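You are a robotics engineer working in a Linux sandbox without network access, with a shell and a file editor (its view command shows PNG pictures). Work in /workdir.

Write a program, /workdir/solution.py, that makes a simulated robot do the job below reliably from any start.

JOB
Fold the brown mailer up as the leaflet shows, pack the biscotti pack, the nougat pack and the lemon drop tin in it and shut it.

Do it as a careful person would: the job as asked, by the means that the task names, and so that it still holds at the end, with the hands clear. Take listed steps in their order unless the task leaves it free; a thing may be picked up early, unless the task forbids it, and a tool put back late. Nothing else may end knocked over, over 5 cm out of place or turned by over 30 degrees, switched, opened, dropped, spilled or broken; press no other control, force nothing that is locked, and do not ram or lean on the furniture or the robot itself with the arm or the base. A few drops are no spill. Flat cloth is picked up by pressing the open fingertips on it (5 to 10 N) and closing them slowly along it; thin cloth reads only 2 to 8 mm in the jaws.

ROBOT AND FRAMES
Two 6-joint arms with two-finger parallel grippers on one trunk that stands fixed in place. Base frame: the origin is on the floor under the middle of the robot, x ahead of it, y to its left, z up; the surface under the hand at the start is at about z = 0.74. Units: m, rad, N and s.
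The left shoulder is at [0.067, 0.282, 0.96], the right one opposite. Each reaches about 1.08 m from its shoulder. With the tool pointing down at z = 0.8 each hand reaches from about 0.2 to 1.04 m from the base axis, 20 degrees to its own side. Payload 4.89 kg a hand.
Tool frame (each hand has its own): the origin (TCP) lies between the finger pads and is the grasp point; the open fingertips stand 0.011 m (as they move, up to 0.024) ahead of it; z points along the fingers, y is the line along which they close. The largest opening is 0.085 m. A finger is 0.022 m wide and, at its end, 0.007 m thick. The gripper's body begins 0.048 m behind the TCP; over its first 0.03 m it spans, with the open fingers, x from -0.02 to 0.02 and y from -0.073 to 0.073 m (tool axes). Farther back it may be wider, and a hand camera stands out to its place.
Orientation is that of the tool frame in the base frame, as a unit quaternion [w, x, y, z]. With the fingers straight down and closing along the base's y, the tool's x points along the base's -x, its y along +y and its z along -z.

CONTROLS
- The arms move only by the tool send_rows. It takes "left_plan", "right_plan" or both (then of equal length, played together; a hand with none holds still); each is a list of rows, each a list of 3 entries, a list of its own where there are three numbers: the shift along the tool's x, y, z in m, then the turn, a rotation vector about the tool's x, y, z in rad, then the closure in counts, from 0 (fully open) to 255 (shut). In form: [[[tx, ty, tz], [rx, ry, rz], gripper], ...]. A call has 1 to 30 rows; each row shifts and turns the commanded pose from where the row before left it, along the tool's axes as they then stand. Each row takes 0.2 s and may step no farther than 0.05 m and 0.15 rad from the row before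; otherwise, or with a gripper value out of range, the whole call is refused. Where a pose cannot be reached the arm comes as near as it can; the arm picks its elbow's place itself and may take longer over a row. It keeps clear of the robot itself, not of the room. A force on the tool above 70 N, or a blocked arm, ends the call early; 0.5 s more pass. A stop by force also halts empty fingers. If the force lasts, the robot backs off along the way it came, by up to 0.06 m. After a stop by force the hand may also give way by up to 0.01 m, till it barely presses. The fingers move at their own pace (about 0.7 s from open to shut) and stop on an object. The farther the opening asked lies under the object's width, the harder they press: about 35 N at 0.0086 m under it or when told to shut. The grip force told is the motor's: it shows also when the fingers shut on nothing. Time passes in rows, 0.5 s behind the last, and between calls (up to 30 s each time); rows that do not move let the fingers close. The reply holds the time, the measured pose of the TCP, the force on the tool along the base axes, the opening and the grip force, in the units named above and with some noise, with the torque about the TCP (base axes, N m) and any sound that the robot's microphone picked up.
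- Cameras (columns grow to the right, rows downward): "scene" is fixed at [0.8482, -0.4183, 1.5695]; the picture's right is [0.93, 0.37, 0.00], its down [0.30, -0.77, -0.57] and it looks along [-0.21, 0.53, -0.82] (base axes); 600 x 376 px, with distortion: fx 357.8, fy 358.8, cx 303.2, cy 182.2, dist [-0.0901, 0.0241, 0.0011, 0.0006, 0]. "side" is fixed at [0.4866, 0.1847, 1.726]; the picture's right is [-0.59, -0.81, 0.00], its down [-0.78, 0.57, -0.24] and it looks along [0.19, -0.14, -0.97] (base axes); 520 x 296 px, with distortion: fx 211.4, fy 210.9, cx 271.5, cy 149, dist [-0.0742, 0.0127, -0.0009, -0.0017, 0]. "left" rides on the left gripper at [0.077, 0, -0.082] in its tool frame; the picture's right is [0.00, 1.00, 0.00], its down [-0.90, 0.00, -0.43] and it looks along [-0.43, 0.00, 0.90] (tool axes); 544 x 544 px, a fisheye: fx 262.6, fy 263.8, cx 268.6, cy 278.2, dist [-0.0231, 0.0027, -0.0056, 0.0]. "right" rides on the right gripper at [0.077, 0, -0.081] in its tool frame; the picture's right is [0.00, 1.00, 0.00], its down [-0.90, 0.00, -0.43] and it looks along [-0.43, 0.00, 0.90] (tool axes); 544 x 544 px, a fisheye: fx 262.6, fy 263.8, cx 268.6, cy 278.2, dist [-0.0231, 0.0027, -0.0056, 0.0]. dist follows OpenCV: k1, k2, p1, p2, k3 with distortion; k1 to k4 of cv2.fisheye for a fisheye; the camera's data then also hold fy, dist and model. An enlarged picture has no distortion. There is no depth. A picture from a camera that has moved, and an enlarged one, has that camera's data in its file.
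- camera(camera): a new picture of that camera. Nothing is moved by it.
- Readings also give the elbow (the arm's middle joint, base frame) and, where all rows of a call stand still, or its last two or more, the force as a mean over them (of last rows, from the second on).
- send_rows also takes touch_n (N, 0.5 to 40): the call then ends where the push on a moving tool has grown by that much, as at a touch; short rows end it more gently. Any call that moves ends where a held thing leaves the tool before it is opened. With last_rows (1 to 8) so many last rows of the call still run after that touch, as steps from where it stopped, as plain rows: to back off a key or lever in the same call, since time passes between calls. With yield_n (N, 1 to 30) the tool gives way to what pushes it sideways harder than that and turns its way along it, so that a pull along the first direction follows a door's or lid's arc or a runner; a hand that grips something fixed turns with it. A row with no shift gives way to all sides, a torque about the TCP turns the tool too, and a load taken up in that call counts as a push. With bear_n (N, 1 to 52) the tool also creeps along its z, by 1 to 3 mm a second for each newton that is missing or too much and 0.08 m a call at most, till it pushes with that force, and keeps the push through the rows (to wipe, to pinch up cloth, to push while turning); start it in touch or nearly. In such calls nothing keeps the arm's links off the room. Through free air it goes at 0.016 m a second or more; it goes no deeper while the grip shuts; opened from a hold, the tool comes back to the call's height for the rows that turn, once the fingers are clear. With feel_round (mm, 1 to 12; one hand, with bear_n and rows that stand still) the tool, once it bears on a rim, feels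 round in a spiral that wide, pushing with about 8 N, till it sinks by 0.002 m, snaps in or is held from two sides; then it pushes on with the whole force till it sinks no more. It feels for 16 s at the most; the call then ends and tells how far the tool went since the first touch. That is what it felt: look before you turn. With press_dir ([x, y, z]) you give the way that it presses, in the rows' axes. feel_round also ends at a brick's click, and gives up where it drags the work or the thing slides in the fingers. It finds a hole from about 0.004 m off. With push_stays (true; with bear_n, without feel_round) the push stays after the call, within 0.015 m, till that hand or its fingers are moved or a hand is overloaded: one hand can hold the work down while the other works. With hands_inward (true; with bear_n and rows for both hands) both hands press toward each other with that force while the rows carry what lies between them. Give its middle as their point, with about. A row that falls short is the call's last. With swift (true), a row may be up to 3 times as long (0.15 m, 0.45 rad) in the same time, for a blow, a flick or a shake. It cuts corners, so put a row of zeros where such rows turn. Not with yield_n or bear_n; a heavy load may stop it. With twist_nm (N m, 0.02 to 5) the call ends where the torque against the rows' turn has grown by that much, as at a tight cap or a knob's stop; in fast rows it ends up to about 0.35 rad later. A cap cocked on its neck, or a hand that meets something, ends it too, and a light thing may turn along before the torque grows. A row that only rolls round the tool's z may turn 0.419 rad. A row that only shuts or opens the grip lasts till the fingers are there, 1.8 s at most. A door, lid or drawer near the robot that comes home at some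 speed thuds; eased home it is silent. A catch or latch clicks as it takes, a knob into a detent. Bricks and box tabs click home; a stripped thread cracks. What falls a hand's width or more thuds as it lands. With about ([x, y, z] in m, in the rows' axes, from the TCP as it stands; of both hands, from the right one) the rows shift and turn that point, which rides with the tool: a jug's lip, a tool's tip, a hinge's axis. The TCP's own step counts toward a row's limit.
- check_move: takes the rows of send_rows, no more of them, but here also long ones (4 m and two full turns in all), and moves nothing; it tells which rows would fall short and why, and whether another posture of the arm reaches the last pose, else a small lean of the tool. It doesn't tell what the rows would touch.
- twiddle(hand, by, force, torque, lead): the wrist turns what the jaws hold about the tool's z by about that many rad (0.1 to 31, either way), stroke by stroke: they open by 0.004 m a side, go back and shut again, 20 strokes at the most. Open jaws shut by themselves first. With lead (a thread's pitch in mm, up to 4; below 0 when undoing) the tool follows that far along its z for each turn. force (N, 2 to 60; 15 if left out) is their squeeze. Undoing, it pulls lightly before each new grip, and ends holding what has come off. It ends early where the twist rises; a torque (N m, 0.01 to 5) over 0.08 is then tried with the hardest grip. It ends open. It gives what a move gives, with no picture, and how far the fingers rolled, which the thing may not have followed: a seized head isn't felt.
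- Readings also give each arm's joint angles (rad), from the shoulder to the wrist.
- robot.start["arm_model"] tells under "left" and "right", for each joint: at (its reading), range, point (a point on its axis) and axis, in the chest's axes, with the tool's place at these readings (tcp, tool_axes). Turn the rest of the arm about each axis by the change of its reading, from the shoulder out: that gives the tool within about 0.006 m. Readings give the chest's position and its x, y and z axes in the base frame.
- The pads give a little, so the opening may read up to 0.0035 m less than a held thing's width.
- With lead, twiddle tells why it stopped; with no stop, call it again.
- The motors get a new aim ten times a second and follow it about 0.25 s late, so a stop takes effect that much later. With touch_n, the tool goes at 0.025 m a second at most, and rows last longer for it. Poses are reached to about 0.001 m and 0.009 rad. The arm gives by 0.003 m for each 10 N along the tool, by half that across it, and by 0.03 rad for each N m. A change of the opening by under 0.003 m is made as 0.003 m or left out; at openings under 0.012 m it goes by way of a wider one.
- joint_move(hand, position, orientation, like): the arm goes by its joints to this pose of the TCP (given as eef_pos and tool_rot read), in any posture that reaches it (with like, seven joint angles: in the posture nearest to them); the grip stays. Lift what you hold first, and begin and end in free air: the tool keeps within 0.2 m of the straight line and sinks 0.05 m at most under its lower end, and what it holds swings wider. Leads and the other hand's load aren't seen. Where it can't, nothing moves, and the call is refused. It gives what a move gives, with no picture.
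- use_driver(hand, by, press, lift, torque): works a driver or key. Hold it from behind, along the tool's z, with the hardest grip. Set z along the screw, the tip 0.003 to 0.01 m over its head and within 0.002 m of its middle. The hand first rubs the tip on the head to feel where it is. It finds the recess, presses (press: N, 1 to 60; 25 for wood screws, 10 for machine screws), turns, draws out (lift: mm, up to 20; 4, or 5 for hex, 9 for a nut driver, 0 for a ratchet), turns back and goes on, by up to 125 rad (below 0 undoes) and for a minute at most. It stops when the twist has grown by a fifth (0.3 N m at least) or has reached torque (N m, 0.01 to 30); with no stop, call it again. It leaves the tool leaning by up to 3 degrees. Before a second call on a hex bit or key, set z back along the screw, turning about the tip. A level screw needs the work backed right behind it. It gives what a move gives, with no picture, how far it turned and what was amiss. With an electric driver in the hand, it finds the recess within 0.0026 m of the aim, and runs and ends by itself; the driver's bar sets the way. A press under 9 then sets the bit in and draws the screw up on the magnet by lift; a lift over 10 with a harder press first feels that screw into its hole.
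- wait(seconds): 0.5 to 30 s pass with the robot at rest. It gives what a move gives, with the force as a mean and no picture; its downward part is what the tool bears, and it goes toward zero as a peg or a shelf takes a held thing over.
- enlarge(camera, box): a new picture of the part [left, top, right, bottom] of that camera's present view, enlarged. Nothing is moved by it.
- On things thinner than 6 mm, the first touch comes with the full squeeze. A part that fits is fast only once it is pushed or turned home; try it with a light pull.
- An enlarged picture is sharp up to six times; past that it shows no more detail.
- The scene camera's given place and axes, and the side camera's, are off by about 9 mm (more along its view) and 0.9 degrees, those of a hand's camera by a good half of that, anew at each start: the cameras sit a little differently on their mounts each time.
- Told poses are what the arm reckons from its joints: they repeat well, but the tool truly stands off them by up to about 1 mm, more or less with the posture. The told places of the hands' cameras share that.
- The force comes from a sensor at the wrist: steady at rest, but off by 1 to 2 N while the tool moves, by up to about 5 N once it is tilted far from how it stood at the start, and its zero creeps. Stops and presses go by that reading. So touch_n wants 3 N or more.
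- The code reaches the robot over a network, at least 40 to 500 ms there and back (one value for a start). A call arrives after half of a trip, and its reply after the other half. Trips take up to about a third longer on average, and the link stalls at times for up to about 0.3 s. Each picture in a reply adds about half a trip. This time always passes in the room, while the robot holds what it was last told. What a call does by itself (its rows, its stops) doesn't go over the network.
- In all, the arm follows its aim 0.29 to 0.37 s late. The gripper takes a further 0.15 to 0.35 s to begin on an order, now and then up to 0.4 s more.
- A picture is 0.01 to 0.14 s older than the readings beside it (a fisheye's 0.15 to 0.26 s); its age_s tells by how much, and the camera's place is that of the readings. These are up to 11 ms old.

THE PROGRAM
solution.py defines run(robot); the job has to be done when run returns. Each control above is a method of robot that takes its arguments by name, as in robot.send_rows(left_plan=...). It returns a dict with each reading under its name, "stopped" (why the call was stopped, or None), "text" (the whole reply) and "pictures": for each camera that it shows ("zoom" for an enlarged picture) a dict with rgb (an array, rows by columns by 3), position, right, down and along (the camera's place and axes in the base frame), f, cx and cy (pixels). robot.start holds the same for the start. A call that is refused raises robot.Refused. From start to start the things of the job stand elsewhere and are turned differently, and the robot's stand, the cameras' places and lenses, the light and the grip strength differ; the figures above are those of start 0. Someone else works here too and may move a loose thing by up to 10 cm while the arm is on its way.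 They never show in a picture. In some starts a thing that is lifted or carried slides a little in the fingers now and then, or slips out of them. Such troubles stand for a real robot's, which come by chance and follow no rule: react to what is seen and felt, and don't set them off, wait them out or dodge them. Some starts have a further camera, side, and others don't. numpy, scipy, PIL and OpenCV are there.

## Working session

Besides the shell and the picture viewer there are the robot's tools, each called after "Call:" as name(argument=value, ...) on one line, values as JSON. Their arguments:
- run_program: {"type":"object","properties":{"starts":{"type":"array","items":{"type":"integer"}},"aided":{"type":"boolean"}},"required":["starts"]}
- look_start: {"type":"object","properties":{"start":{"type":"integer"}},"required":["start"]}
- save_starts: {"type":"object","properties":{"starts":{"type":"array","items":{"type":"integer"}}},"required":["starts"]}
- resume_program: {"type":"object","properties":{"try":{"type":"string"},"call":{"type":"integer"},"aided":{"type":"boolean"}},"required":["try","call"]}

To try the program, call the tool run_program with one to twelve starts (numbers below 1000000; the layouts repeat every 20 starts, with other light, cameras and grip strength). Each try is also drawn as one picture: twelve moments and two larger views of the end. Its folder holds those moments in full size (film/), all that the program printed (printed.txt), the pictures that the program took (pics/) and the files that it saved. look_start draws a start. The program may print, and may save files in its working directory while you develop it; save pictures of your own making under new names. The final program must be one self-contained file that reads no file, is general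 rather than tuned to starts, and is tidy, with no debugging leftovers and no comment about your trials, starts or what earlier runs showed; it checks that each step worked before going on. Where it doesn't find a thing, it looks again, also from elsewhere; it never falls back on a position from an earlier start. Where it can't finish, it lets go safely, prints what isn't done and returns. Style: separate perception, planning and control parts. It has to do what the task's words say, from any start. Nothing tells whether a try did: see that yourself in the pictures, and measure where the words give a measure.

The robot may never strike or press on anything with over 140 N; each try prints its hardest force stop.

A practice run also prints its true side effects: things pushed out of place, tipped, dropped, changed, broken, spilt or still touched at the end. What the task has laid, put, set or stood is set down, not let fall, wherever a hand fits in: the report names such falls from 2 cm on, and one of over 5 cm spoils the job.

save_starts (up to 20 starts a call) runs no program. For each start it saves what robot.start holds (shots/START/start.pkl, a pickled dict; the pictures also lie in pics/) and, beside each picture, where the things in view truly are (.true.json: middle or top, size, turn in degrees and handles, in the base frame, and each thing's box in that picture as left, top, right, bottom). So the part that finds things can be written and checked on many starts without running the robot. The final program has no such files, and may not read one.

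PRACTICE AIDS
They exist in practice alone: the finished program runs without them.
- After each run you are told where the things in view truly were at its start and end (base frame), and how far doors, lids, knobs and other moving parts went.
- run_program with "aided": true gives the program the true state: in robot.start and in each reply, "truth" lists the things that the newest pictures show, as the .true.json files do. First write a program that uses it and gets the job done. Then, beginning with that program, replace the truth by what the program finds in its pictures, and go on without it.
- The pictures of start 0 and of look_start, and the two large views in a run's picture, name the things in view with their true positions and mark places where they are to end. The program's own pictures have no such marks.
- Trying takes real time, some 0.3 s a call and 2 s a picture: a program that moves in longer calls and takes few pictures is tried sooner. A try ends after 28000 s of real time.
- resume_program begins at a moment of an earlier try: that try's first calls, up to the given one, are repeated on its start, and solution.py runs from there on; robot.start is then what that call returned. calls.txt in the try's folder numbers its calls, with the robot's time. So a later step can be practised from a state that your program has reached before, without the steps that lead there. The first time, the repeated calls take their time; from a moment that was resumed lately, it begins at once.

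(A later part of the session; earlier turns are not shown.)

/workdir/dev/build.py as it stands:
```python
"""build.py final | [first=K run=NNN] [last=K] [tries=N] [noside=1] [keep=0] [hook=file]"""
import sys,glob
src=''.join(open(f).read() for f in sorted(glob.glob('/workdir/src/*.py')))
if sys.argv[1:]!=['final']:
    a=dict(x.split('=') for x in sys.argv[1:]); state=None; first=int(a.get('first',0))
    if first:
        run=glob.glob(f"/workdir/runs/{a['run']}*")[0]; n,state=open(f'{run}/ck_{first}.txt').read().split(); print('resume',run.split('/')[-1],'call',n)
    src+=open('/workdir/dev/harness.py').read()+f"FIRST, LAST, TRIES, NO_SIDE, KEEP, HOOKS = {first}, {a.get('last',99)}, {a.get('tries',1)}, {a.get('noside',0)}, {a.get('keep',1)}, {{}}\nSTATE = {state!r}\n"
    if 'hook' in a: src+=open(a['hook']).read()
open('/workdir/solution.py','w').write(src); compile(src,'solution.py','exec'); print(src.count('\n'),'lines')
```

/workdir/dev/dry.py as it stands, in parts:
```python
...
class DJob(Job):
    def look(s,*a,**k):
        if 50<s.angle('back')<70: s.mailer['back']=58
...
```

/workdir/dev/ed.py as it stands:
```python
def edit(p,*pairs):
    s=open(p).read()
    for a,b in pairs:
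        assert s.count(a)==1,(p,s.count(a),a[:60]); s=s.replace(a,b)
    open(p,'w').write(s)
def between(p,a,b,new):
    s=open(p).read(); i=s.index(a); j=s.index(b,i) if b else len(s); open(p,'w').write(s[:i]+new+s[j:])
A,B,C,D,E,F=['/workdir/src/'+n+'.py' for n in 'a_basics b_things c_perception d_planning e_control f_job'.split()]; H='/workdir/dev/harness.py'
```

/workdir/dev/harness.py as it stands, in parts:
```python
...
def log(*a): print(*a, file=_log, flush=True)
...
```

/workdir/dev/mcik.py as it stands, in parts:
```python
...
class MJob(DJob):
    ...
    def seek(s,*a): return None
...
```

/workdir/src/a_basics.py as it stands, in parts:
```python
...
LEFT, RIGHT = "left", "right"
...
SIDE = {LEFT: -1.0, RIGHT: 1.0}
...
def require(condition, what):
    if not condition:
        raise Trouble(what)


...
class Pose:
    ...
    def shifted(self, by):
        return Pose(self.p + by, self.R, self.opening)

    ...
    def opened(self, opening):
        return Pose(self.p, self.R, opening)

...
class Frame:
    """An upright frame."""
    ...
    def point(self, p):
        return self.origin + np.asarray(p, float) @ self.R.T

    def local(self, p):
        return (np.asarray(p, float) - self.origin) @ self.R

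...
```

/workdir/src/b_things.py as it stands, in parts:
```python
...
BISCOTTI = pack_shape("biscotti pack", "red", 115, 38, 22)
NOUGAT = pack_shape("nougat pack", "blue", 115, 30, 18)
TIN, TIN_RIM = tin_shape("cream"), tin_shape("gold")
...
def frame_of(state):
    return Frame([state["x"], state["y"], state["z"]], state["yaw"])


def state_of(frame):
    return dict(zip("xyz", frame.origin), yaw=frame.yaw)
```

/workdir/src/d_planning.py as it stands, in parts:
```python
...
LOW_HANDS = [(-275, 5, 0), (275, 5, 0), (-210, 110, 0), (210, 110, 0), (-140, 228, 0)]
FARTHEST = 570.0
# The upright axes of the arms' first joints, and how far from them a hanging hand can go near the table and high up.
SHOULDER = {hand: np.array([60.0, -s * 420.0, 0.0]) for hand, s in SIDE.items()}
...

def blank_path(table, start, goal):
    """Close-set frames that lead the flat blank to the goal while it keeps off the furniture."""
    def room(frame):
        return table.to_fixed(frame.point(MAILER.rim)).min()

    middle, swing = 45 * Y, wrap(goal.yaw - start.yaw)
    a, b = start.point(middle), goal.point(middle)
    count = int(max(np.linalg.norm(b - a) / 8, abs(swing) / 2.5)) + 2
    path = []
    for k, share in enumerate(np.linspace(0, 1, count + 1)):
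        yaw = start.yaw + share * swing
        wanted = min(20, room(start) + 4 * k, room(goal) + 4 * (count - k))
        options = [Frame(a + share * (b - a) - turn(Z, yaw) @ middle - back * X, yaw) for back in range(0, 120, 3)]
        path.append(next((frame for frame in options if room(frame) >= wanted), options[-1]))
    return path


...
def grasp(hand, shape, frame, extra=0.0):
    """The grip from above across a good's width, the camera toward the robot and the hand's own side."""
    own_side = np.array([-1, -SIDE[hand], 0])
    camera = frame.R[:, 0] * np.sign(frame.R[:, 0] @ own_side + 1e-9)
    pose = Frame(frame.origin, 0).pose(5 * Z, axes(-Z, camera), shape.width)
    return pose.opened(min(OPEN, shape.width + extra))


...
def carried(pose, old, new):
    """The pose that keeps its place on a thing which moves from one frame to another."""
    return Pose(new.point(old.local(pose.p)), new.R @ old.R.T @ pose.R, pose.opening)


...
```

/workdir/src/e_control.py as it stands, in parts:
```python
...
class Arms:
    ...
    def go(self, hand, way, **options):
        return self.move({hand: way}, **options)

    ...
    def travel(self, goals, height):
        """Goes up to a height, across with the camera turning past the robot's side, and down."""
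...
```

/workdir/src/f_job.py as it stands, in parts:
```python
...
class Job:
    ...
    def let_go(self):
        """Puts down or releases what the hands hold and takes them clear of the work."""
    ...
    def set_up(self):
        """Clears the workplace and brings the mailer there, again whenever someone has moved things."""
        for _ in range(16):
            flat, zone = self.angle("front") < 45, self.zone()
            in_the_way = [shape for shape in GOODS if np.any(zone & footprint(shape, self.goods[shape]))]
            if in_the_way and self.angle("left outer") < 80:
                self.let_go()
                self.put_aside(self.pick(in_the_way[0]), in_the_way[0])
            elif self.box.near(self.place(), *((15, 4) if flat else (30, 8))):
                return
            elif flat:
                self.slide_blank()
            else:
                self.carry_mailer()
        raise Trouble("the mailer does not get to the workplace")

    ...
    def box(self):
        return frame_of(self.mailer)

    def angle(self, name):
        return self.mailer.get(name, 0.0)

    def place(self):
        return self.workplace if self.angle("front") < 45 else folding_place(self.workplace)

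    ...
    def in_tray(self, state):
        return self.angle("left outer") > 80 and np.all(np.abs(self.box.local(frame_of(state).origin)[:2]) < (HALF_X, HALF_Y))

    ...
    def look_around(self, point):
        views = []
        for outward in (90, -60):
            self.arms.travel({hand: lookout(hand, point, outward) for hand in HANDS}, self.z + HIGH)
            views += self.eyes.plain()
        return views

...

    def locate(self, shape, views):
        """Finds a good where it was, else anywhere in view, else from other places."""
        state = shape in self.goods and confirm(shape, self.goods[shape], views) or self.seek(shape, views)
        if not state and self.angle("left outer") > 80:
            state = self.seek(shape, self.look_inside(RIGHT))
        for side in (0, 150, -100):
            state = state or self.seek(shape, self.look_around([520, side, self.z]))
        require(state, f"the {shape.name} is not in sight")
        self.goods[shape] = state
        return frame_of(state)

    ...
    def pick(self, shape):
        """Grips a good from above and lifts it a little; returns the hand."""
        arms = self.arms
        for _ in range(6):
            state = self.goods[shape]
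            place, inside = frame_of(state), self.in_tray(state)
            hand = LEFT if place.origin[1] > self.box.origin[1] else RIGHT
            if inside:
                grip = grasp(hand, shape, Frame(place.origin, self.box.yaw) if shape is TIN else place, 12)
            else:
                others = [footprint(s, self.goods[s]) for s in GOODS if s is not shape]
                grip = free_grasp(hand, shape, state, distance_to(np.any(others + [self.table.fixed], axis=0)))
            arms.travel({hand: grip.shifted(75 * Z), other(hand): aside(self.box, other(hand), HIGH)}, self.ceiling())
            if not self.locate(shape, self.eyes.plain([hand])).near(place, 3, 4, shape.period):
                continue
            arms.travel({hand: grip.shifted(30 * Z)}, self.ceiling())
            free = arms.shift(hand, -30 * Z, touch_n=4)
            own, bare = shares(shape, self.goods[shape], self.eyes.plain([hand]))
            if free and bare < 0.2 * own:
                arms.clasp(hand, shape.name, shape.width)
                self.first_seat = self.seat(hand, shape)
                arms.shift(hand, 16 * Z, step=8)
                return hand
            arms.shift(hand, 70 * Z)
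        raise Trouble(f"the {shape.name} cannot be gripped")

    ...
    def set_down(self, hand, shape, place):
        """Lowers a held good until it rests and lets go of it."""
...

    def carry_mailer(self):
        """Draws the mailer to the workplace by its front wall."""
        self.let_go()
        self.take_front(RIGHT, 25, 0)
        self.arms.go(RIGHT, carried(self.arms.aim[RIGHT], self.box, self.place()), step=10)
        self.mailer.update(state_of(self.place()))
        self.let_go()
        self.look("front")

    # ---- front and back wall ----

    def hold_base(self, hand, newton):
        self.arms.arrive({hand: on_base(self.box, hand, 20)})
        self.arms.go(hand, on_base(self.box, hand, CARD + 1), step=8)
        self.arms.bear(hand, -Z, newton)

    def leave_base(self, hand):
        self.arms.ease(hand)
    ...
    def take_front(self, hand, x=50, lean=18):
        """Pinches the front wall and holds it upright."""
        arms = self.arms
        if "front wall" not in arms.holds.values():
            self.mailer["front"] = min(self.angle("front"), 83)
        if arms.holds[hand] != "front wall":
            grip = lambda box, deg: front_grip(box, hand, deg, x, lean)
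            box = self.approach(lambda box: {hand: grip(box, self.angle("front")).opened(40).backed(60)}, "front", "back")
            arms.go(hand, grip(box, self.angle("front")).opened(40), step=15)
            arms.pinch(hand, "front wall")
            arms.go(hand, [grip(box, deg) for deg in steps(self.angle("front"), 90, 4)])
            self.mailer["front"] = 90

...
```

View /workdir/tmp/a.png

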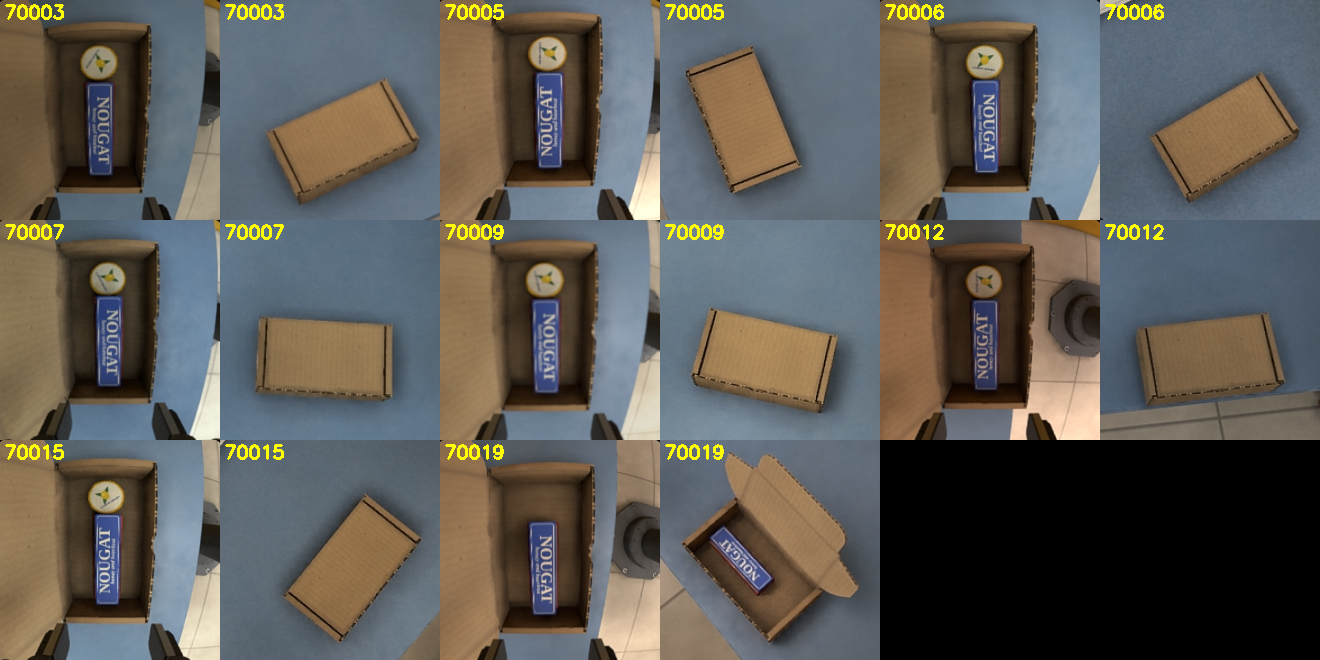

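View /workdir/runs/080_start70019/film.png

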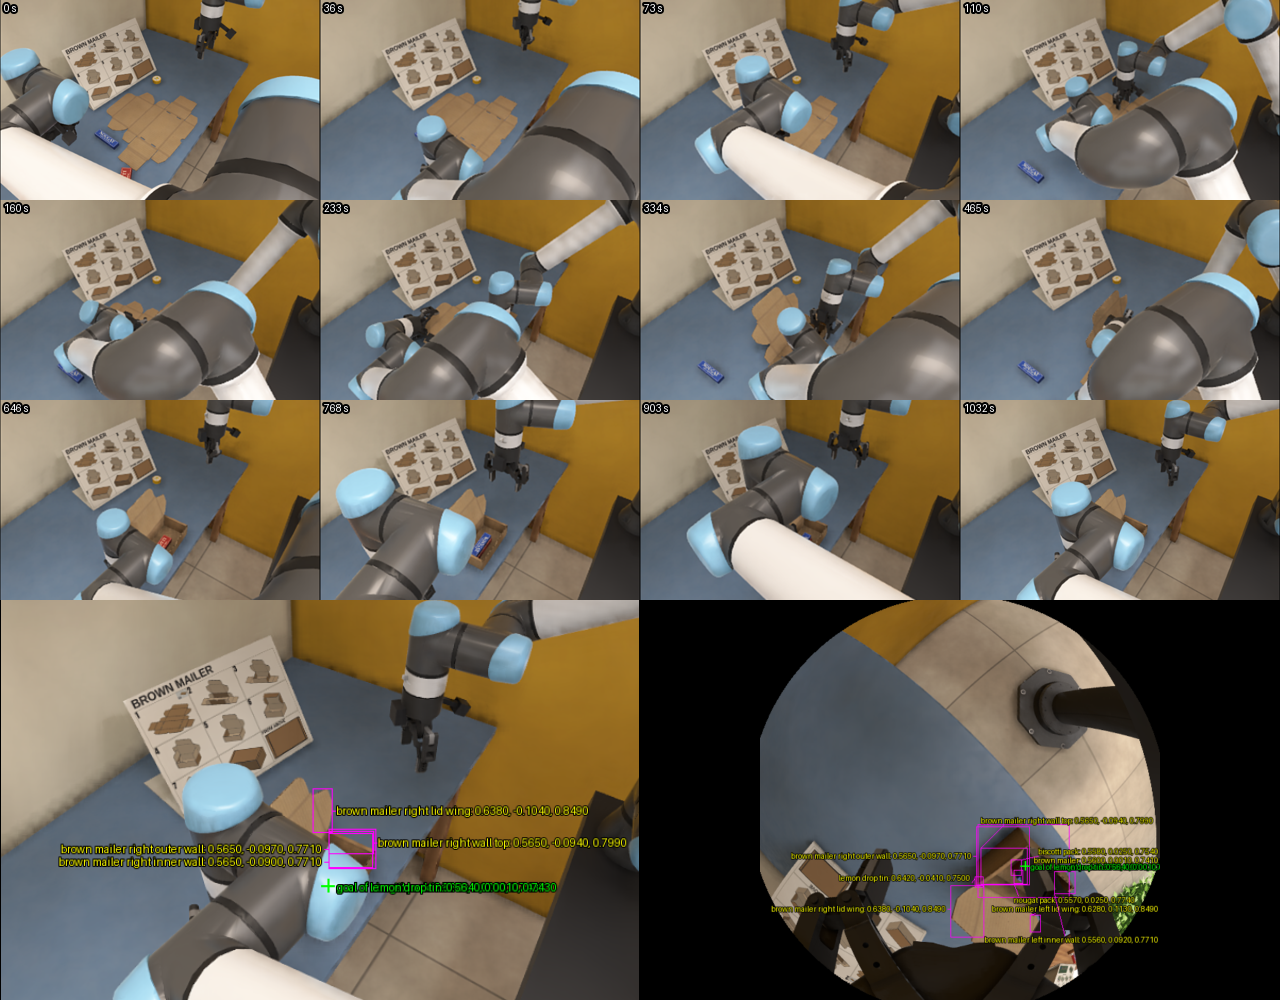

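```bash
cd /workdir && python3 - <<'EOF'
exec(open('dev/ed.py').read())
edit(D,('''FARTHEST = 570.0
''','''FARTHEST, HAND_ROOM = 570.0, 220.0
'''),
('''def blank_path(table, start, goal):''','''def crowded(box, point):
    """Whether the tray's walls, lid or wings keep a hand from coming down on a point outside it."""
    x, y, _ = box.local(point)
    return abs(x) < HAND_ROOM - 25 and -125 < y < 185


def drawn_aside(home, x):
    return Frame(home.point(x * X), home.yaw)


def clear_of(home, point):
    """The nearest place for the tray, lengthwise from its own, that leaves a hand room at a point."""
    x = home.local(point)[0]
    return drawn_aside(home, x - np.copysign(HAND_ROOM, x))


def blank_path(table, start, goal):'''))
edit(F,('''            if in_the_way and self.angle("left outer") < 80:''','''            if in_the_way and not self.walls_locked():'''),
('''                self.carry_mailer()
''','''                self.carry_mailer(self.place())
'''),
('''    def place(self):
''','''    def walls_locked(self):
        return self.angle("left outer") > 80

    def place(self):
'''),
('''        return self.angle("left outer") > 80 and np.all(''','''        return self.walls_locked() and np.all('''),
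('''        if not state and self.angle("left outer") > 80:''','''        if not state and self.walls_locked():'''),
('''        require(state, f"the {shape.name} is not in sight")
''','''        if not state and self.walls_locked():
            state = self.uncover(shape)
        require(state, f"the {shape.name} is not in sight")
'''),
('''    def locate(self, shape, views):''','''    def uncover(self, shape):
        """Draws the tray to either side and looks for a good that may have rolled under its lid."""
        for s in SIDE.values():
            self.carry_mailer(drawn_aside(self.place(), s * HAND_ROOM))
            for view in self.look_around(self.place().point(60 * Y)):
                state = self.seek(shape, [view])
                if state:
                    return state
        return None

    def locate(self, shape, views):'''),
('''            hand = LEFT if place.origin[1] > self.box.origin[1] else RIGHT
''','''            if self.walls_locked() and not inside and crowded(self.box, place.origin):
                self.carry_mailer(clear_of(self.place(), place.origin))
            hand = LEFT if place.origin[1] > self.box.origin[1] else RIGHT
'''),
('''        if "front wall" not in arms.holds.values():''','''        if "front wall" not in arms.holds.values() and not self.walls_locked():'''))
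between(F,'    def carry_mailer(self):','    # ---- front and back wall ----','''    def carry_mailer(self, place):
        """Draws the mailer to a place by its front wall, with the hand on that side."""
        hand = LEFT if self.box.local(place.origin)[0] < -30 else RIGHT
        self.let_go()
        self.take_front(hand, 25, 0)
        self.arms.go(hand, carried(self.arms.aim[hand], self.box, place), step=10)
        self.mailer.update(state_of(place))
        self.let_go()
        self.look("front")

''')
EOF
cat > dev/hook_stray.py <<'EOF'

# dev only: lays a good where it might roll to, then forgets it
def stray(job, shape, x, y, yaw=0):
    old = dict(job.goods[shape]); home = job.place(); spot = Frame(home.point([x, y, 0]), home.yaw + yaw)
    s = np.sign(home.local(frame_of(old).origin)[0])
    job.carry_mailer(drawn_aside(home, x - s * 225)); hand = job.pick(shape)
    job.arms.travel({hand: grasp(hand, shape, spot).opened(job.arms.aim[hand].opening).shifted(32 * Z)}, job.z + 37)
    job.set_down(hand, shape, spot); job.set_up(); job.goods[shape] = old; log('== STRAY', shape.name, x, y, 'call', S.n)
def stray_hook(shape, *a):
    def f(job):
        for _ in range(3):
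            try: return stray(job, shape, *a)
            except Trouble as t: log('== stray:', t); job.let_go(); job.look()
    return f
_run0 = run
def run(robot):
    x = [t['centre'][0] for t in robot.start['truth'] if t['name'] == 'brown mailer'][0]
    cases = {523: {9: (BISCOTTI, -20, 82), 11: (TIN, -15, 86)}, 526: {10: (NOUGAT, -122, 10, 90), 11: (TIN, 130, 30)},
             564: {10: (NOUGAT, -60, -80), 11: (TIN, 46, 86)}, 543: {11: (TIN, 5, 86)}}
    HOOKS.update({k: stray_hook(*a) for k, a in cases.get(round(x * 1000), {}).items()})
    _run0(robot)
EOF
python3 dev/build.py final && python3 dev/smoke.py 12 0 | tail -2; python3 dev/build.py tries=8 keep=1 hook=dev/hook_stray.py
```

```text
1803 lines
The mailer is folded, packed and shut.
349 calls 1948 lines
```

```bash
cd /workdir && ls && head -30 solution.py && cat dev/hook_stray.py && wc -l src/*.py && diff -r src bak/src_078 | head -300
```

```text
bak
dev
pics
runs
shots
solution.py
src
start0
tmp
"""Folds the brown mailer, packs two packs and a tin in it and shuts it.

Lengths are in millimetres and angles in degrees. The mailer's frame has its origin under the middle
of the base, x along the length (to the robot's right at the workplace) and y toward the lid.
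"""
import itertools
import re
from contextlib import suppress
from functools import partial

import cv2
import numpy as np
from scipy.ndimage import map_coordinates
from scipy.spatial.transform import Rotation

# ======================================================================================================
# Geometry
# ======================================================================================================

X, Y, Z = np.eye(3)
LEFT, RIGHT = "left", "right"
HANDS = (LEFT, RIGHT)
SIDE = {LEFT: -1.0, RIGHT: 1.0}
OPEN, SHUT = 85.0, 0.0


class Trouble(Exception):
    """A step did not work out."""



# dev only: lays a good where it might roll to, then forgets it
def stray(job, shape, x, y, yaw=0):
    old = dict(job.goods[shape]); home = job.place(); spot = Frame(home.point([x, y, 0]), home.yaw + yaw)
    s = np.sign(home.local(frame_of(old).origin)[0])
    job.carry_mailer(drawn_aside(home, x - s * 225)); hand = job.pick(shape)
    job.arms.travel({hand: grasp(hand, shape, spot).opened(job.arms.aim[hand].opening).shifted(32 * Z)}, job.z + 37)
    job.set_down(hand, shape, spot); job.set_up(); job.goods[shape] = old; log('== STRAY', shape.name, x, y, 'call', S.n)
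def stray_hook(shape, *a):
    def f(job):
        for _ in range(3):
            try: return stray(job, shape, *a)
            except Trouble as t: log('== stray:', t); job.let_go(); job.look()
    return f
_run0 = run
def run(robot):
    x = [t['centre'][0] for t in robot.start['truth'] if t['name'] == 'brown mailer'][0]
    cases = {523: {9: (BISCOTTI, -20, 82), 11: (TIN, -15, 86)}, 526: {10: (NOUGAT, -122, 10, 90), 11: (TIN, 130, 30)},
             564: {10: (NOUGAT, -60, -80), 11: (TIN, 46, 86)}, 543: {11: (TIN, 5, 86)}}
    HOOKS.update({k: stray_hook(*a) for k, a in cases.get(round(x * 1000), {}).items()})
    _run0(robot)
  138 src/a_basics.py
   99 src/b_things.py
  351 src/c_perception.py
  335 src/d_planning.py
  182 src/e_control.py
  698 src/f_job.py
 1803 total
diff -r src/d_planning.py bak/src_078/d_planning.py
13c13
< FARTHEST, HAND_ROOM = 570.0, 220.0
---
> FARTHEST = 570.0
46,61d45
< 
< 
< def crowded(box, point):
<     """Whether the tray's walls, lid or wings keep a hand from coming down on a point outside it."""
<     x, y, _ = box.local(point)
<     return abs(x) < HAND_ROOM - 25 and -125 < y < 185
< 
< 
< def drawn_aside(home, x):
<     return Frame(home.point(x * X), home.yaw)
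< 
< 
< def clear_of(home, point):
<     """The nearest place for the tray, lengthwise from its own, that leaves a hand room at a point."""
<     x = home.local(point)[0]
<     return drawn_aside(home, x - np.copysign(HAND_ROOM, x))
diff -r src/f_job.py bak/src_078/f_job.py
76c76
<             if in_the_way and not self.walls_locked():
---
>             if in_the_way and self.angle("left outer") < 80:
84c84
<                 self.carry_mailer(self.place())
---
>                 self.carry_mailer()
96,98d95
<     def walls_locked(self):
<         return self.angle("left outer") > 80
< 
110c107
<         return self.walls_locked() and np.all(np.abs(self.box.local(frame_of(state).origin)[:2]) < (HALF_X, HALF_Y))
---
>         return self.angle("left outer") > 80 and np.all(np.abs(self.box.local(frame_of(state).origin)[:2]) < (HALF_X, HALF_Y))
179,188d175
<     def uncover(self, shape):
<         """Draws the tray to either side and looks for a good that may have rolled under its lid."""
<         for s in SIDE.values():
<             self.carry_mailer(drawn_aside(self.place(), s * HAND_ROOM))
<             for view in self.look_around(self.place().point(60 * Y)):
<                 state = self.seek(shape, [view])
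<                 if state:
<                     return state
<         return None
< 
192c179
<         if not state and self.walls_locked():
---
>         if not state and self.angle("left outer") > 80:
196,197d182
<         if not state and self.walls_locked():
<             state = self.uncover(shape)
210,211d194
<             if self.walls_locked() and not inside and crowded(self.box, place.origin):
<                 self.carry_mailer(clear_of(self.place(), place.origin))
319,321c302,303
<     def carry_mailer(self, place):
<         """Draws the mailer to a place by its front wall, with the hand on that side."""
<         hand = LEFT if self.box.local(place.origin)[0] < -30 else RIGHT
---
>     def carry_mailer(self):
>         """Draws the mailer to the workplace by its front wall."""
323,325c305,307
<         self.take_front(hand, 25, 0)
<         self.arms.go(hand, carried(self.arms.aim[hand], self.box, place), step=10)
<         self.mailer.update(state_of(place))
---
>         self.take_front(RIGHT, 25, 0)
>         self.arms.go(RIGHT, carried(self.arms.aim[RIGHT], self.box, self.place()), step=10)
>         self.mailer.update(state_of(self.place()))
389c371
<         if "front wall" not in arms.holds.values() and not self.walls_locked():
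---
>         if "front wall" not in arms.holds.values():
```

Call:
run_program(starts=[204,210,217,203,70019], aided=true)

```text
start 204: the program ran to its end; ended at 1496 s after 771 calls; force stops 0; side effects: none; picture: runs/081_start204/film.png
truly, at the start (base frame, m): brown mailer middle [0.523, -0.077, 0.741], turned -119.0 degrees; biscotti pack middle [0.551, 0.314, 0.751], turned 87.0 degrees; brown mailer inside top [0.526, -0.079, 0.743], turned -119.0 degrees; nougat pack middle [0.737, 0.234, 0.749], turned -115.0 degrees; lemon drop tin middle [0.742, -0.373, 0.75], turned 108.0 degrees; brown mailer right lid wing middle [0.615, -0.252, 0.741], turned to 0.0 degrees (shut 90.0, open 0.0); brown mailer lid middle [0.667, -0.157, 0.741], turned to -0.0 degrees (shut 90.0, open 0.0); brown mailer right back ear middle [0.537, -0.221, 0.741], turned to 0.0 degrees (shut 90.0, open 0.0); brown mailer tuck flap middle [0.735, -0.194, 0.741], turned to -0.0 degrees (shut 90.0, open 0.0); brown mailer back wall middle [0.596, -0.118, 0.741], turned to -0.0 degrees (shut 90.0, open 0.0); brown mailer right outer wall middle [0.461, -0.189, 0.741], turned to -0.0 degrees (shut 90.0, open 0.0); brown mailer right wall top middle [0.446, -0.217, 0.741], turned to 0.0 degrees (shut 90.0, open 0.0); brown mailer left lid wing middle [0.72, -0.062, 0.741], turned to 0.0 degrees (shut 90.0, open 0.0); brown mailer left inner wall middle [0.615, 0.09, 0.741], turned to 0.0 degrees (shut 90.0, open 0.0); brown mailer right inner wall middle [0.43, -0.245, 0.741], turned to 0.0 degrees (shut 90.0, open 0.0); brown mailer left wall top middle [0.6, 0.063, 0.741], turned to 0.0 degrees (shut 90.0, open 0.0)
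truly, at the end (base frame, m): brown mailer middle [0.563, -0.001, 0.741], turned -89.0 degrees; biscotti pack middle [0.563, 0.022, 0.754], turned 90.0 degrees; brown mailer inside top [0.567, -0.001, 0.743], turned -89.0 degrees; nougat pack middle [0.56, 0.023, 0.774], turned -90.0 degrees; lemon drop tin middle [0.562, -0.061, 0.753], turned -163.0 degrees; brown mailer left wall top middle [0.562, 0.094, 0.799], turned to 93.1 degrees (shut 90.0, open 0.0); brown mailer right wall top middle [0.564, -0.097, 0.799], turned to 92.7 degrees (shut 90.0, open 0.0); brown mailer left outer wall middle [0.562, 0.097, 0.771], turned to 89.5 degrees (shut 90.0, open 0.0); brown mailer right front ear middle [0.533, -0.097, 0.769], turned to 89.5 degrees (shut 90.0, open 0.0); brown mailer right outer wall middle [0.564, -0.1, 0.771], turned to 89.5 degrees (shut 90.0, open 0.0); brown mailer left front ear middle [0.531, 0.093, 0.769], turned to 89.5 degrees (shut 90.0, open 0.0); brown mailer left lid wing middle [0.563, 0.086, 0.776], turned to 89.2 degrees (shut 90.0, open 0.0); brown mailer right lid wing middle [0.564, -0.089, 0.776], turned to 89.7 degrees (shut 90.0, open 0.0); brown mailer left inner wall middle [0.562, 0.09, 0.771], turned to 86.2 degrees (shut 90.0, open 0.0); brown mailer right inner wall middle [0.564, -0.093, 0.771], turned to 86.6 degrees (shut 90.0, open 0.0); brown mailer left back ear middle [0.592, 0.094, 0.769], turned to 89.5 degrees (shut 90.0, open 0.0)
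truly, parts that move: brown mailer right lid wing turns from 90 (shut) to 0 (open) degrees: 0 at the start, 0 to 151.9 on the way, 89.7 at the end; brown mailer lid turns from 90 (shut) to 0 (open) degrees: -0 at the start, -38.1 to 91.3 on the way, 91.2 at the end; brown mailer right back ear turns from 90 (shut) to 0 (open) degrees: 0 at the start, -1.1 to 145.4 on the way, 89.5 at the end; brown mailer tuck flap turns from 90 (shut) to 0 (open) degrees: -0 at the start, -1.1 to 119.1 on the way, 88.3 at the end; brown mailer back wall turns from 90 (shut) to 0 (open) degrees: -0 at the start, -0 to 91.2 on the way, 91.1 at the end; brown mailer right outer wall turns from 90 (shut) to 0 (open) degrees: -0 at the start, -0 to 90.4 on the way, 89.5 at the end; brown mailer right wall top turns from 90 (shut) to 0 (open) degrees: 0 at the start, -0.1 to 94.9 on the way, 92.7 at the end; brown mailer left lid wing turns from 90 (shut) to 0 (open) degrees: 0 at the start, -0.2 to 150.8 on the way, 89.2 at the end

start 210: the program ran to its end; ended at 1376 s after 669 calls; force stops 0; side effects: none; picture: runs/081_start210/film.png
truly, at the start (base frame, m): brown mailer middle [0.526, -0.041, 0.741], turned -50.0 degrees; biscotti pack middle [0.491, 0.378, 0.751], turned 30.0 degrees; brown mailer inside top [0.529, -0.038, 0.743], turned -50.0 degrees; nougat pack middle [0.696, 0.211, 0.749], turned 180.0 degrees; lemon drop tin middle [0.677, -0.286, 0.75], turned 132.0 degrees; brown mailer right front ear middle [0.538, -0.184, 0.741], turned to -0.0 degrees (shut 90.0, open 0.0); brown mailer right inner wall middle [0.648, -0.189, 0.741], turned to 0.0 degrees (shut 90.0, open 0.0); brown mailer right wall top middle [0.627, -0.164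, 0.741], turned to 0.0 degrees (shut 90.0, open 0.0); brown mailer right outer wall middle [0.607, -0.139, 0.741], turned to -0.0 degrees (shut 90.0, open 0.0); brown mailer right back ear middle [0.664, -0.08, 0.741], turned to 0.0 degrees (shut 90.0, open 0.0); brown mailer front wall middle [0.462, -0.094, 0.741], turned to 0.0 degrees (shut 90.0, open 0.0); brown mailer left lid wing middle [0.584, 0.148, 0.741], turned to 0.0 degrees (shut 90.0, open 0.0); brown mailer tuck flap middle [0.712, 0.113, 0.741], turned to -0.0 degrees (shut 90.0, open 0.0); brown mailer back wall middle [0.59, 0.012, 0.741], turned to -0.0 degrees (shut 90.0, open 0.0); brown mailer right lid wing middle [0.722, -0.019, 0.741], turned to 0.0 degrees (shut 90.0, open 0.0); brown mailer lid middle [0.652, 0.064, 0.741], turned to -0.0 degrees (shut 90.0, open 0.0)
truly, at the end (base frame, m): brown mailer middle [0.506, 0.002, 0.741], turned -91.0 degrees; biscotti pack middle [0.506, 0.027, 0.754], turned -92.0 degrees; brown mailer inside top [0.51, 0.002, 0.743], turned -91.0 degrees; nougat pack middle [0.505, 0.029, 0.774], turned 89.0 degrees; lemon drop tin middle [0.504, -0.057, 0.753], turned 130.0 degrees; brown mailer left wall top middle [0.508, 0.097, 0.799], turned to 93.3 degrees (shut 90.0, open 0.0); brown mailer right wall top middle [0.505, -0.094, 0.799], turned to 92.9 degrees (shut 90.0, open 0.0); brown mailer left front ear middle [0.477, 0.097, 0.769], turned to 89.5 degrees (shut 90.0, open 0.0); brown mailer left outer wall middle [0.508, 0.1, 0.771], turned to 89.5 degrees (shut 90.0, open 0.0); brown mailer right outer wall middle [0.505, -0.097, 0.771], turned to 89.5 degrees (shut 90.0, open 0.0); brown mailer right front ear middle [0.475, -0.093, 0.769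], turned to 89.5 degrees (shut 90.0, open 0.0); brown mailer left lid wing middle [0.508, 0.089, 0.776], turned to 88.9 degrees (shut 90.0, open 0.0); brown mailer right lid wing middle [0.506, -0.086, 0.776], turned to 88.9 degrees (shut 90.0, open 0.0); brown mailer left inner wall middle [0.508, 0.093, 0.771], turned to 86.0 degrees (shut 90.0, open 0.0); brown mailer right inner wall middle [0.505, -0.09, 0.771], turned to 86.4 degrees (shut 90.0, open 0.0); brown mailer right back ear middle [0.535, -0.094, 0.769], turned to 89.5 degrees (shut 90.0, open 0.0)
truly, parts that move: brown mailer right front ear turns from 90 (shut) to 0 (open) degrees: -0 at the start, -8.1 to 149.3 on the way, 89.5 at the end; brown mailer right inner wall turns from 90 (shut) to 0 (open) degrees: 0 at the start, 0 to 102 on the way, 86.4 at the end; brown mailer right wall top turns from 90 (shut) to 0 (open) degrees: 0 at the start, 0 to 94.7 on the way, 92.9 at the end; brown mailer right outer wall turns from 90 (shut) to 0 (open) degrees: -0 at the start, -0 to 90.4 on the way, 89.5 at the end; brown mailer right back ear turns from 90 (shut) to 0 (open) degrees: 0 at the start, -1.4 to 144.4 on the way, 89.5 at the end; brown mailer front wall turns from 90 (shut) to 0 (open) degrees: 0 at the start, 0 to 140.3 on the way, 89.3 at the end; brown mailer left lid wing turns from 90 (shut) to 0 (open) degrees: 0 at the start, 0 to 149.9 on the way, 88.9 at the end; brown mailer tuck flap turns from 90 (shut) to 0 (open) degrees: -0 at the start, -0.7 to 119 on the way, 88.4 at the end

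start 217: the program ran to its end; ended at 1407 s after 747 calls; force stops 0; side effects: none; picture: runs/081_start217/film.png
truly, at the start (base frame, m): brown mailer middle [0.564, 0.042, 0.741], turned -82.0 degrees; biscotti pack middle [0.675, 0.276, 0.751], turned 78.0 degrees; brown mailer inside top [0.568, 0.042, 0.743], turned -82.0 degrees; nougat pack middle [0.77, 0.226, 0.749], turned -71.0 degrees; lemon drop tin middle [0.57, -0.272, 0.75], turned -41.0 degrees; brown mailer right inner wall middle [0.59, -0.148, 0.741], turned to 0.0 degrees (shut 90.0, open 0.0); brown mailer right wall top middle [0.586, -0.117, 0.741], turned to 0.0 degrees (shut 90.0, open 0.0); brown mailer right outer wall middle [0.581, -0.085, 0.741], turned to -0.0 degrees (shut 90.0, open 0.0); brown mailer right front ear middle [0.499, -0.087, 0.741], turned to -0.0 degrees (shut 90.0, open 0.0); brown mailer right back ear middle [0.661, -0.065, 0.741], turned to 0.0 degrees (shut 90.0, open 0.0); brown mailer left inner wall middle [0.538, 0.232, 0.741], turned to 0.0 degrees (shut 90.0, open 0.0); brown mailer left wall top middle [0.542, 0.2, 0.741], turned to 0.0 degrees (shut 90.0, open 0.0); brown mailer left outer wall middle [0.547, 0.168, 0.741], turned to -0.0 degrees (shut 90.0, open 0.0); brown mailer left back ear middle [0.629, 0.17, 0.741], turned to 0.0 degrees (shut 90.0, open 0.0); brown mailer right lid wing middle [0.742, -0.043, 0.741], turned to 0.0 degrees (shut 90.0, open 0.0); brown mailer left front ear middle [0.467, 0.148, 0.741], turned to -0.0 degrees (shut 90.0, open 0.0)
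truly, at the end (base frame, m): brown mailer middle [0.569, -0.002, 0.741], turned -90.0 degrees; biscotti pack middle [0.567, 0.019, 0.754], turned 90.0 degrees; brown mailer inside top [0.573, -0.002, 0.743], turned -90.0 degrees; nougat pack middle [0.563, 0.019, 0.774], turned -89.0 degrees; lemon drop tin middle [0.568, -0.063, 0.753], turned 6.0 degrees; brown mailer right wall top middle [0.569, -0.098, 0.799], turned to 92.2 degrees (shut 90.0, open 0.0); brown mailer left wall top middle [0.569, 0.093, 0.799], turned to 92.9 degrees (shut 90.0, open 0.0); brown mailer right front ear middle [0.538, -0.097, 0.769], turned to 89.5 degrees (shut 90.0, open 0.0); brown mailer right outer wall middle [0.569, -0.101, 0.771], turned to 89.5 degrees (shut 90.0, open 0.0); brown mailer left front ear middle [0.539, 0.093, 0.769], turned to 89.5 degrees (shut 90.0, open 0.0); brown mailer left outer wall middle [0.569, 0.096, 0.771], turned to 89.5 degrees (shut 90.0, open 0.0); brown mailer right lid wing middle [0.57, -0.089, 0.776], turned to 90.6 degrees (shut 90.0, open 0.0); brown mailer left lid wing middle [0.57, 0.085, 0.776], turned to 89.0 degrees (shut 90.0, open 0.0); brown mailer right inner wall middle [0.569, -0.094, 0.771], turned to 87.1 degrees (shut 90.0, open 0.0); brown mailer left inner wall middle [0.569, 0.089, 0.771], turned to 86.4 degrees (shut 90.0, open 0.0); brown mailer right back ear middle [0.599, -0.097, 0.769], turned to 89.5 degrees (shut 90.0, open 0.0)
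truly, parts that move: brown mailer right inner wall turns from 90 (shut) to 0 (open) degrees: 0 at the start, 0 to 110.2 on the way, 87.1 at the end; brown mailer right wall top turns from 90 (shut) to 0 (open) degrees: 0 at the start, 0 to 94.9 on the way, 92.2 at the end; brown mailer right outer wall turns from 90 (shut) to 0 (open) degrees: -0 at the start, -0 to 90.4 on the way, 89.5 at the end; brown mailer right front ear turns from 90 (shut) to 0 (open) degrees: -0 at the start, -8.1 to 150 on the way, 89.5 at the end; brown mailer right back ear turns from 90 (shut) to 0 (open) degrees: 0 at the start, -0.8 to 145.4 on the way, 89.5 at the end; brown mailer left inner wall turns from 90 (shut) to 0 (open) degrees: 0 at the start, -1.3 to 108.6 on the way, 86.4 at the end; brown mailer left wall top turns from 90 (shut) to 0 (open) degrees: 0 at the start, -1.8 to 98.7 on the way, 92.9 at the end; brown mailer left outer wall turns from 90 (shut) to 0 (open) degrees: -0 at the start, -7.3 to 90.4 on the way, 89.5 at the end

start 203: the program ran to its end; ended at 1168 s after 672 calls; force stops 0; side effects: none; picture: runs/081_start203/film.png
truly, at the start (base frame, m): brown mailer middle [0.543, 0.061, 0.741], turned -61.0 degrees; biscotti pack middle [0.453, 0.393, 0.751], turned -165.0 degrees; brown mailer inside top [0.546, 0.063, 0.743], turned -61.0 degrees; nougat pack middle [0.59, 0.364, 0.749], turned -154.0 degrees; lemon drop tin middle [0.591, -0.251, 0.75], turned 14.0 degrees; brown mailer right outer wall middle [0.604, -0.051, 0.741], turned to -0.0 degrees (shut 90.0, open 0.0); brown mailer right wall top middle [0.62, -0.079, 0.741], turned to 0.0 degrees (shut 90.0, open 0.0); brown mailer right inner wall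 middle [0.635, -0.107, 0.741], turned to 0.0 degrees (shut 90.0, open 0.0); brown mailer right front ear middle [0.528, -0.083, 0.741], turned to -0.0 degrees (shut 90.0, open 0.0); brown mailer left lid wing middle [0.635, 0.235, 0.741], turned to 0.0 degrees (shut 90.0, open 0.0); brown mailer right back ear middle [0.671, -0.004, 0.741], turned to 0.0 degrees (shut 90.0, open 0.0); brown mailer left back ear middle [0.557, 0.204, 0.741], turned to 0.0 degrees (shut 90.0, open 0.0); brown mailer front wall middle [0.47, 0.021, 0.741], turned to 0.0 degrees (shut 90.0, open 0.0); brown mailer left inner wall middle [0.451, 0.229, 0.741], turned to 0.0 degrees (shut 90.0, open 0.0); brown mailer back wall middle [0.616, 0.101, 0.741], turned to -0.0 degrees (shut 90.0, open 0.0); brown mailer left wall top middle [0.466, 0.201, 0.741], turned to 0.0 degrees (shut 90.0, open 0.0)
truly, at the end (base frame, m): brown mailer middle [0.517, 0.082, 0.741], turned -91.0 degrees; biscotti pack middle [0.513, 0.105, 0.754], turned 90.0 degrees; brown mailer inside top [0.521, 0.082, 0.743], turned -91.0 degrees; nougat pack middle [0.508, 0.106, 0.774], turned 91.0 degrees; lemon drop tin middle [0.514, 0.019, 0.753], turned 101.0 degrees; brown mailer right wall top middle [0.516, -0.013, 0.799], turned to 92.1 degrees (shut 90.0, open 0.0); brown mailer left wall top middle [0.518, 0.177, 0.799], turned to 93.1 degrees (shut 90.0, open 0.0); brown mailer right outer wall middle [0.516, -0.016, 0.771], turned to 89.5 degrees (shut 90.0, open 0.0); brown mailer right front ear middle [0.485, -0.013, 0.769], turned to 89.5 degrees (shut 90.0, open 0.0); brown mailer left front ear middle [0.487, 0.177, 0.769], turned to 89.5 degrees (shut 90.0, open 0.0); brown mailer left outer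 wall middle [0.518, 0.181, 0.771], turned to 89.5 degrees (shut 90.0, open 0.0); brown mailer right lid wing middle [0.517, -0.005, 0.776], turned to 89.0 degrees (shut 90.0, open 0.0); brown mailer right inner wall middle [0.516, -0.009, 0.771], turned to 87.2 degrees (shut 90.0, open 0.0); brown mailer left lid wing middle [0.519, 0.169, 0.776], turned to 89.7 degrees (shut 90.0, open 0.0); brown mailer left inner wall middle [0.518, 0.173, 0.771], turned to 86.1 degrees (shut 90.0, open 0.0); brown mailer right back ear middle [0.546, -0.013, 0.769], turned to 89.5 degrees (shut 90.0, open 0.0)
truly, parts that move: brown mailer right outer wall turns from 90 (shut) to 0 (open) degrees: -0 at the start, -0 to 90.4 on the way, 89.5 at the end; brown mailer right wall top turns from 90 (shut) to 0 (open) degrees: 0 at the start, 0 to 94.2 on the way, 92.1 at the end; brown mailer right inner wall turns from 90 (shut) to 0 (open) degrees: 0 at the start, 0 to 110.1 on the way, 87.2 at the end; brown mailer right front ear turns from 90 (shut) to 0 (open) degrees: -0 at the start, -6.8 to 149.4 on the way, 89.5 at the end; brown mailer left lid wing turns from 90 (shut) to 0 (open) degrees: 0 at the start, 0 to 151.5 on the way, 89.7 at the end; brown mailer right back ear turns from 90 (shut) to 0 (open) degrees: 0 at the start, -1.1 to 143.7 on the way, 89.5 at the end; brown mailer left back ear turns from 90 (shut) to 0 (open) degrees: 0 at the start, -1.1 to 148 on the way, 89.5 at the end; brown mailer front wall turns from 90 (shut) to 0 (open) degrees: 0 at the start, 0 to 139.7 on the way, 89.3 at the end
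While trying to pack the nougat pack: the nougat pack slipped from the left hand.

start 70019: the program ran to its end; ended at 847 s after 553 calls; force stops 0; side effects: none; picture: runs/081_start70019/film.png
truly, at the start (base frame, m): brown mailer middle [0.616, -0.067, 0.741], turned -93.0 degrees; biscotti pack middle [0.58, 0.219, 0.751], turned -58.0 degrees; brown mailer inside top [0.62, -0.068, 0.743], turned -93.0 degrees; nougat pack middle [0.767, 0.113, 0.749], turned 177.0 degrees; lemon drop tin middle [0.811, -0.312, 0.75], turned 165.0 degrees; brown mailer right inner wall middle [0.606, -0.259, 0.741], turned to 0.0 degrees (shut 90.0, open 0.0); brown mailer right wall top middle [0.607, -0.227, 0.741], turned to 0.0 degrees (shut 90.0, open 0.0); brown mailer right front ear middle [0.528, -0.181, 0.741], turned to -0.0 degrees (shut 90.0, open 0.0); brown mailer right outer wall middle [0.609, -0.195, 0.741], turned to -0.0 degrees (shut 90.0, open 0.0); brown mailer left inner wall middle [0.627, 0.124, 0.741], turned to 0.0 degrees (shut 90.0, open 0.0); brown mailer left wall top middle [0.625, 0.092, 0.741], turned to 0.0 degrees (shut 90.0, open 0.0); brown mailer right back ear middle [0.691, -0.19, 0.741], turned to 0.0 degrees (shut 90.0, open 0.0); brown mailer left outer wall middle [0.623, 0.06, 0.741], turned to -0.0 degrees (shut 90.0, open 0.0); brown mailer front wall middle [0.533, -0.063, 0.741], turned to 0.0 degrees (shut 90.0, open 0.0); brown mailer left back ear middle [0.704, 0.047, 0.741], turned to 0.0 degrees (shut 90.0, open 0.0); brown mailer left lid wing middle [0.787, 0.032, 0.741], turned to 0.0 degrees (shut 90.0, open 0.0)
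truly, at the end (base frame, m): brown mailer middle [0.56, -0.001, 0.741], turned -86.0 degrees; biscotti pack middle [0.557, 0.024, 0.754], turned -86.0 degrees; brown mailer inside top [0.564, 0.0, 0.743], turned -86.0 degrees; nougat pack middle [0.556, 0.023, 0.774], turned 94.0 degrees; lemon drop tin middle [0.563, -0.06, 0.753], turned -144.0 degrees; brown mailer left wall top middle [0.554, 0.094, 0.799], turned to 93.1 degrees (shut 90.0, open 0.0); brown mailer right wall top middle [0.566, -0.096, 0.799], turned to 92.6 degrees (shut 90.0, open 0.0); brown mailer right front ear middle [0.536, -0.097, 0.769], turned to 89.5 degrees (shut 90.0, open 0.0); brown mailer left outer wall middle [0.554, 0.098, 0.771], turned to 89.5 degrees (shut 90.0, open 0.0); brown mailer right outer wall middle [0.566, -0.099, 0.771], turned to 89.5 degrees (shut 90.0, open 0.0); brown mailer left front ear middle [0.523, 0.092, 0.769], turned to 89.5 degrees (shut 90.0, open 0.0); brown mailer left lid wing middle [0.555, 0.087, 0.776], turned to 89.4 degrees (shut 90.0, open 0.0); brown mailer left inner wall middle [0.554, 0.091, 0.771], turned to 86.2 degrees (shut 90.0, open 0.0); brown mailer right lid wing middle [0.566, -0.087, 0.776], turned to 89.5 degrees (shut 90.0, open 0.0); brown mailer right inner wall middle [0.566, -0.092, 0.771], turned to 86.7 degrees (shut 90.0, open 0.0); brown mailer left back ear middle [0.583, 0.096, 0.769], turned to 89.5 degrees (shut 90.0, open 0.0)
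truly, parts that move: brown mailer right inner wall turns from 90 (shut) to 0 (open) degrees: 0 at the start, 0 to 102.6 on the way, 86.7 at the end; brown mailer right wall top turns from 90 (shut) to 0 (open) degrees: 0 at the start, 0 to 94.2 on the way, 92.6 at the end; brown mailer right front ear turns from 90 (shut) to 0 (open) degrees: -0 at the start, -8.9 to 151.4 on the way, 89.5 at the end; brown mailer right outer wall turns from 90 (shut) to 0 (open) degrees: -0 at the start, -0 to 90.4 on the way, 89.5 at the end; brown mailer left inner wall turns from 90 (shut) to 0 (open) degrees: 0 at the start, -1.2 to 108.9 on the way, 86.2 at the end; brown mailer left wall top turns from 90 (shut) to 0 (open) degrees: 0 at the start, -1.7 to 98.2 on the way, 93.1 at the end; brown mailer right back ear turns from 90 (shut) to 0 (open) degrees: 0 at the start, -0.8 to 144.1 on the way, 89.5 at the end; brown mailer left outer wall turns from 90 (shut) to 0 (open) degrees: -0 at the start, -6.2 to 90.4 on the way, 89.5 at the end
```

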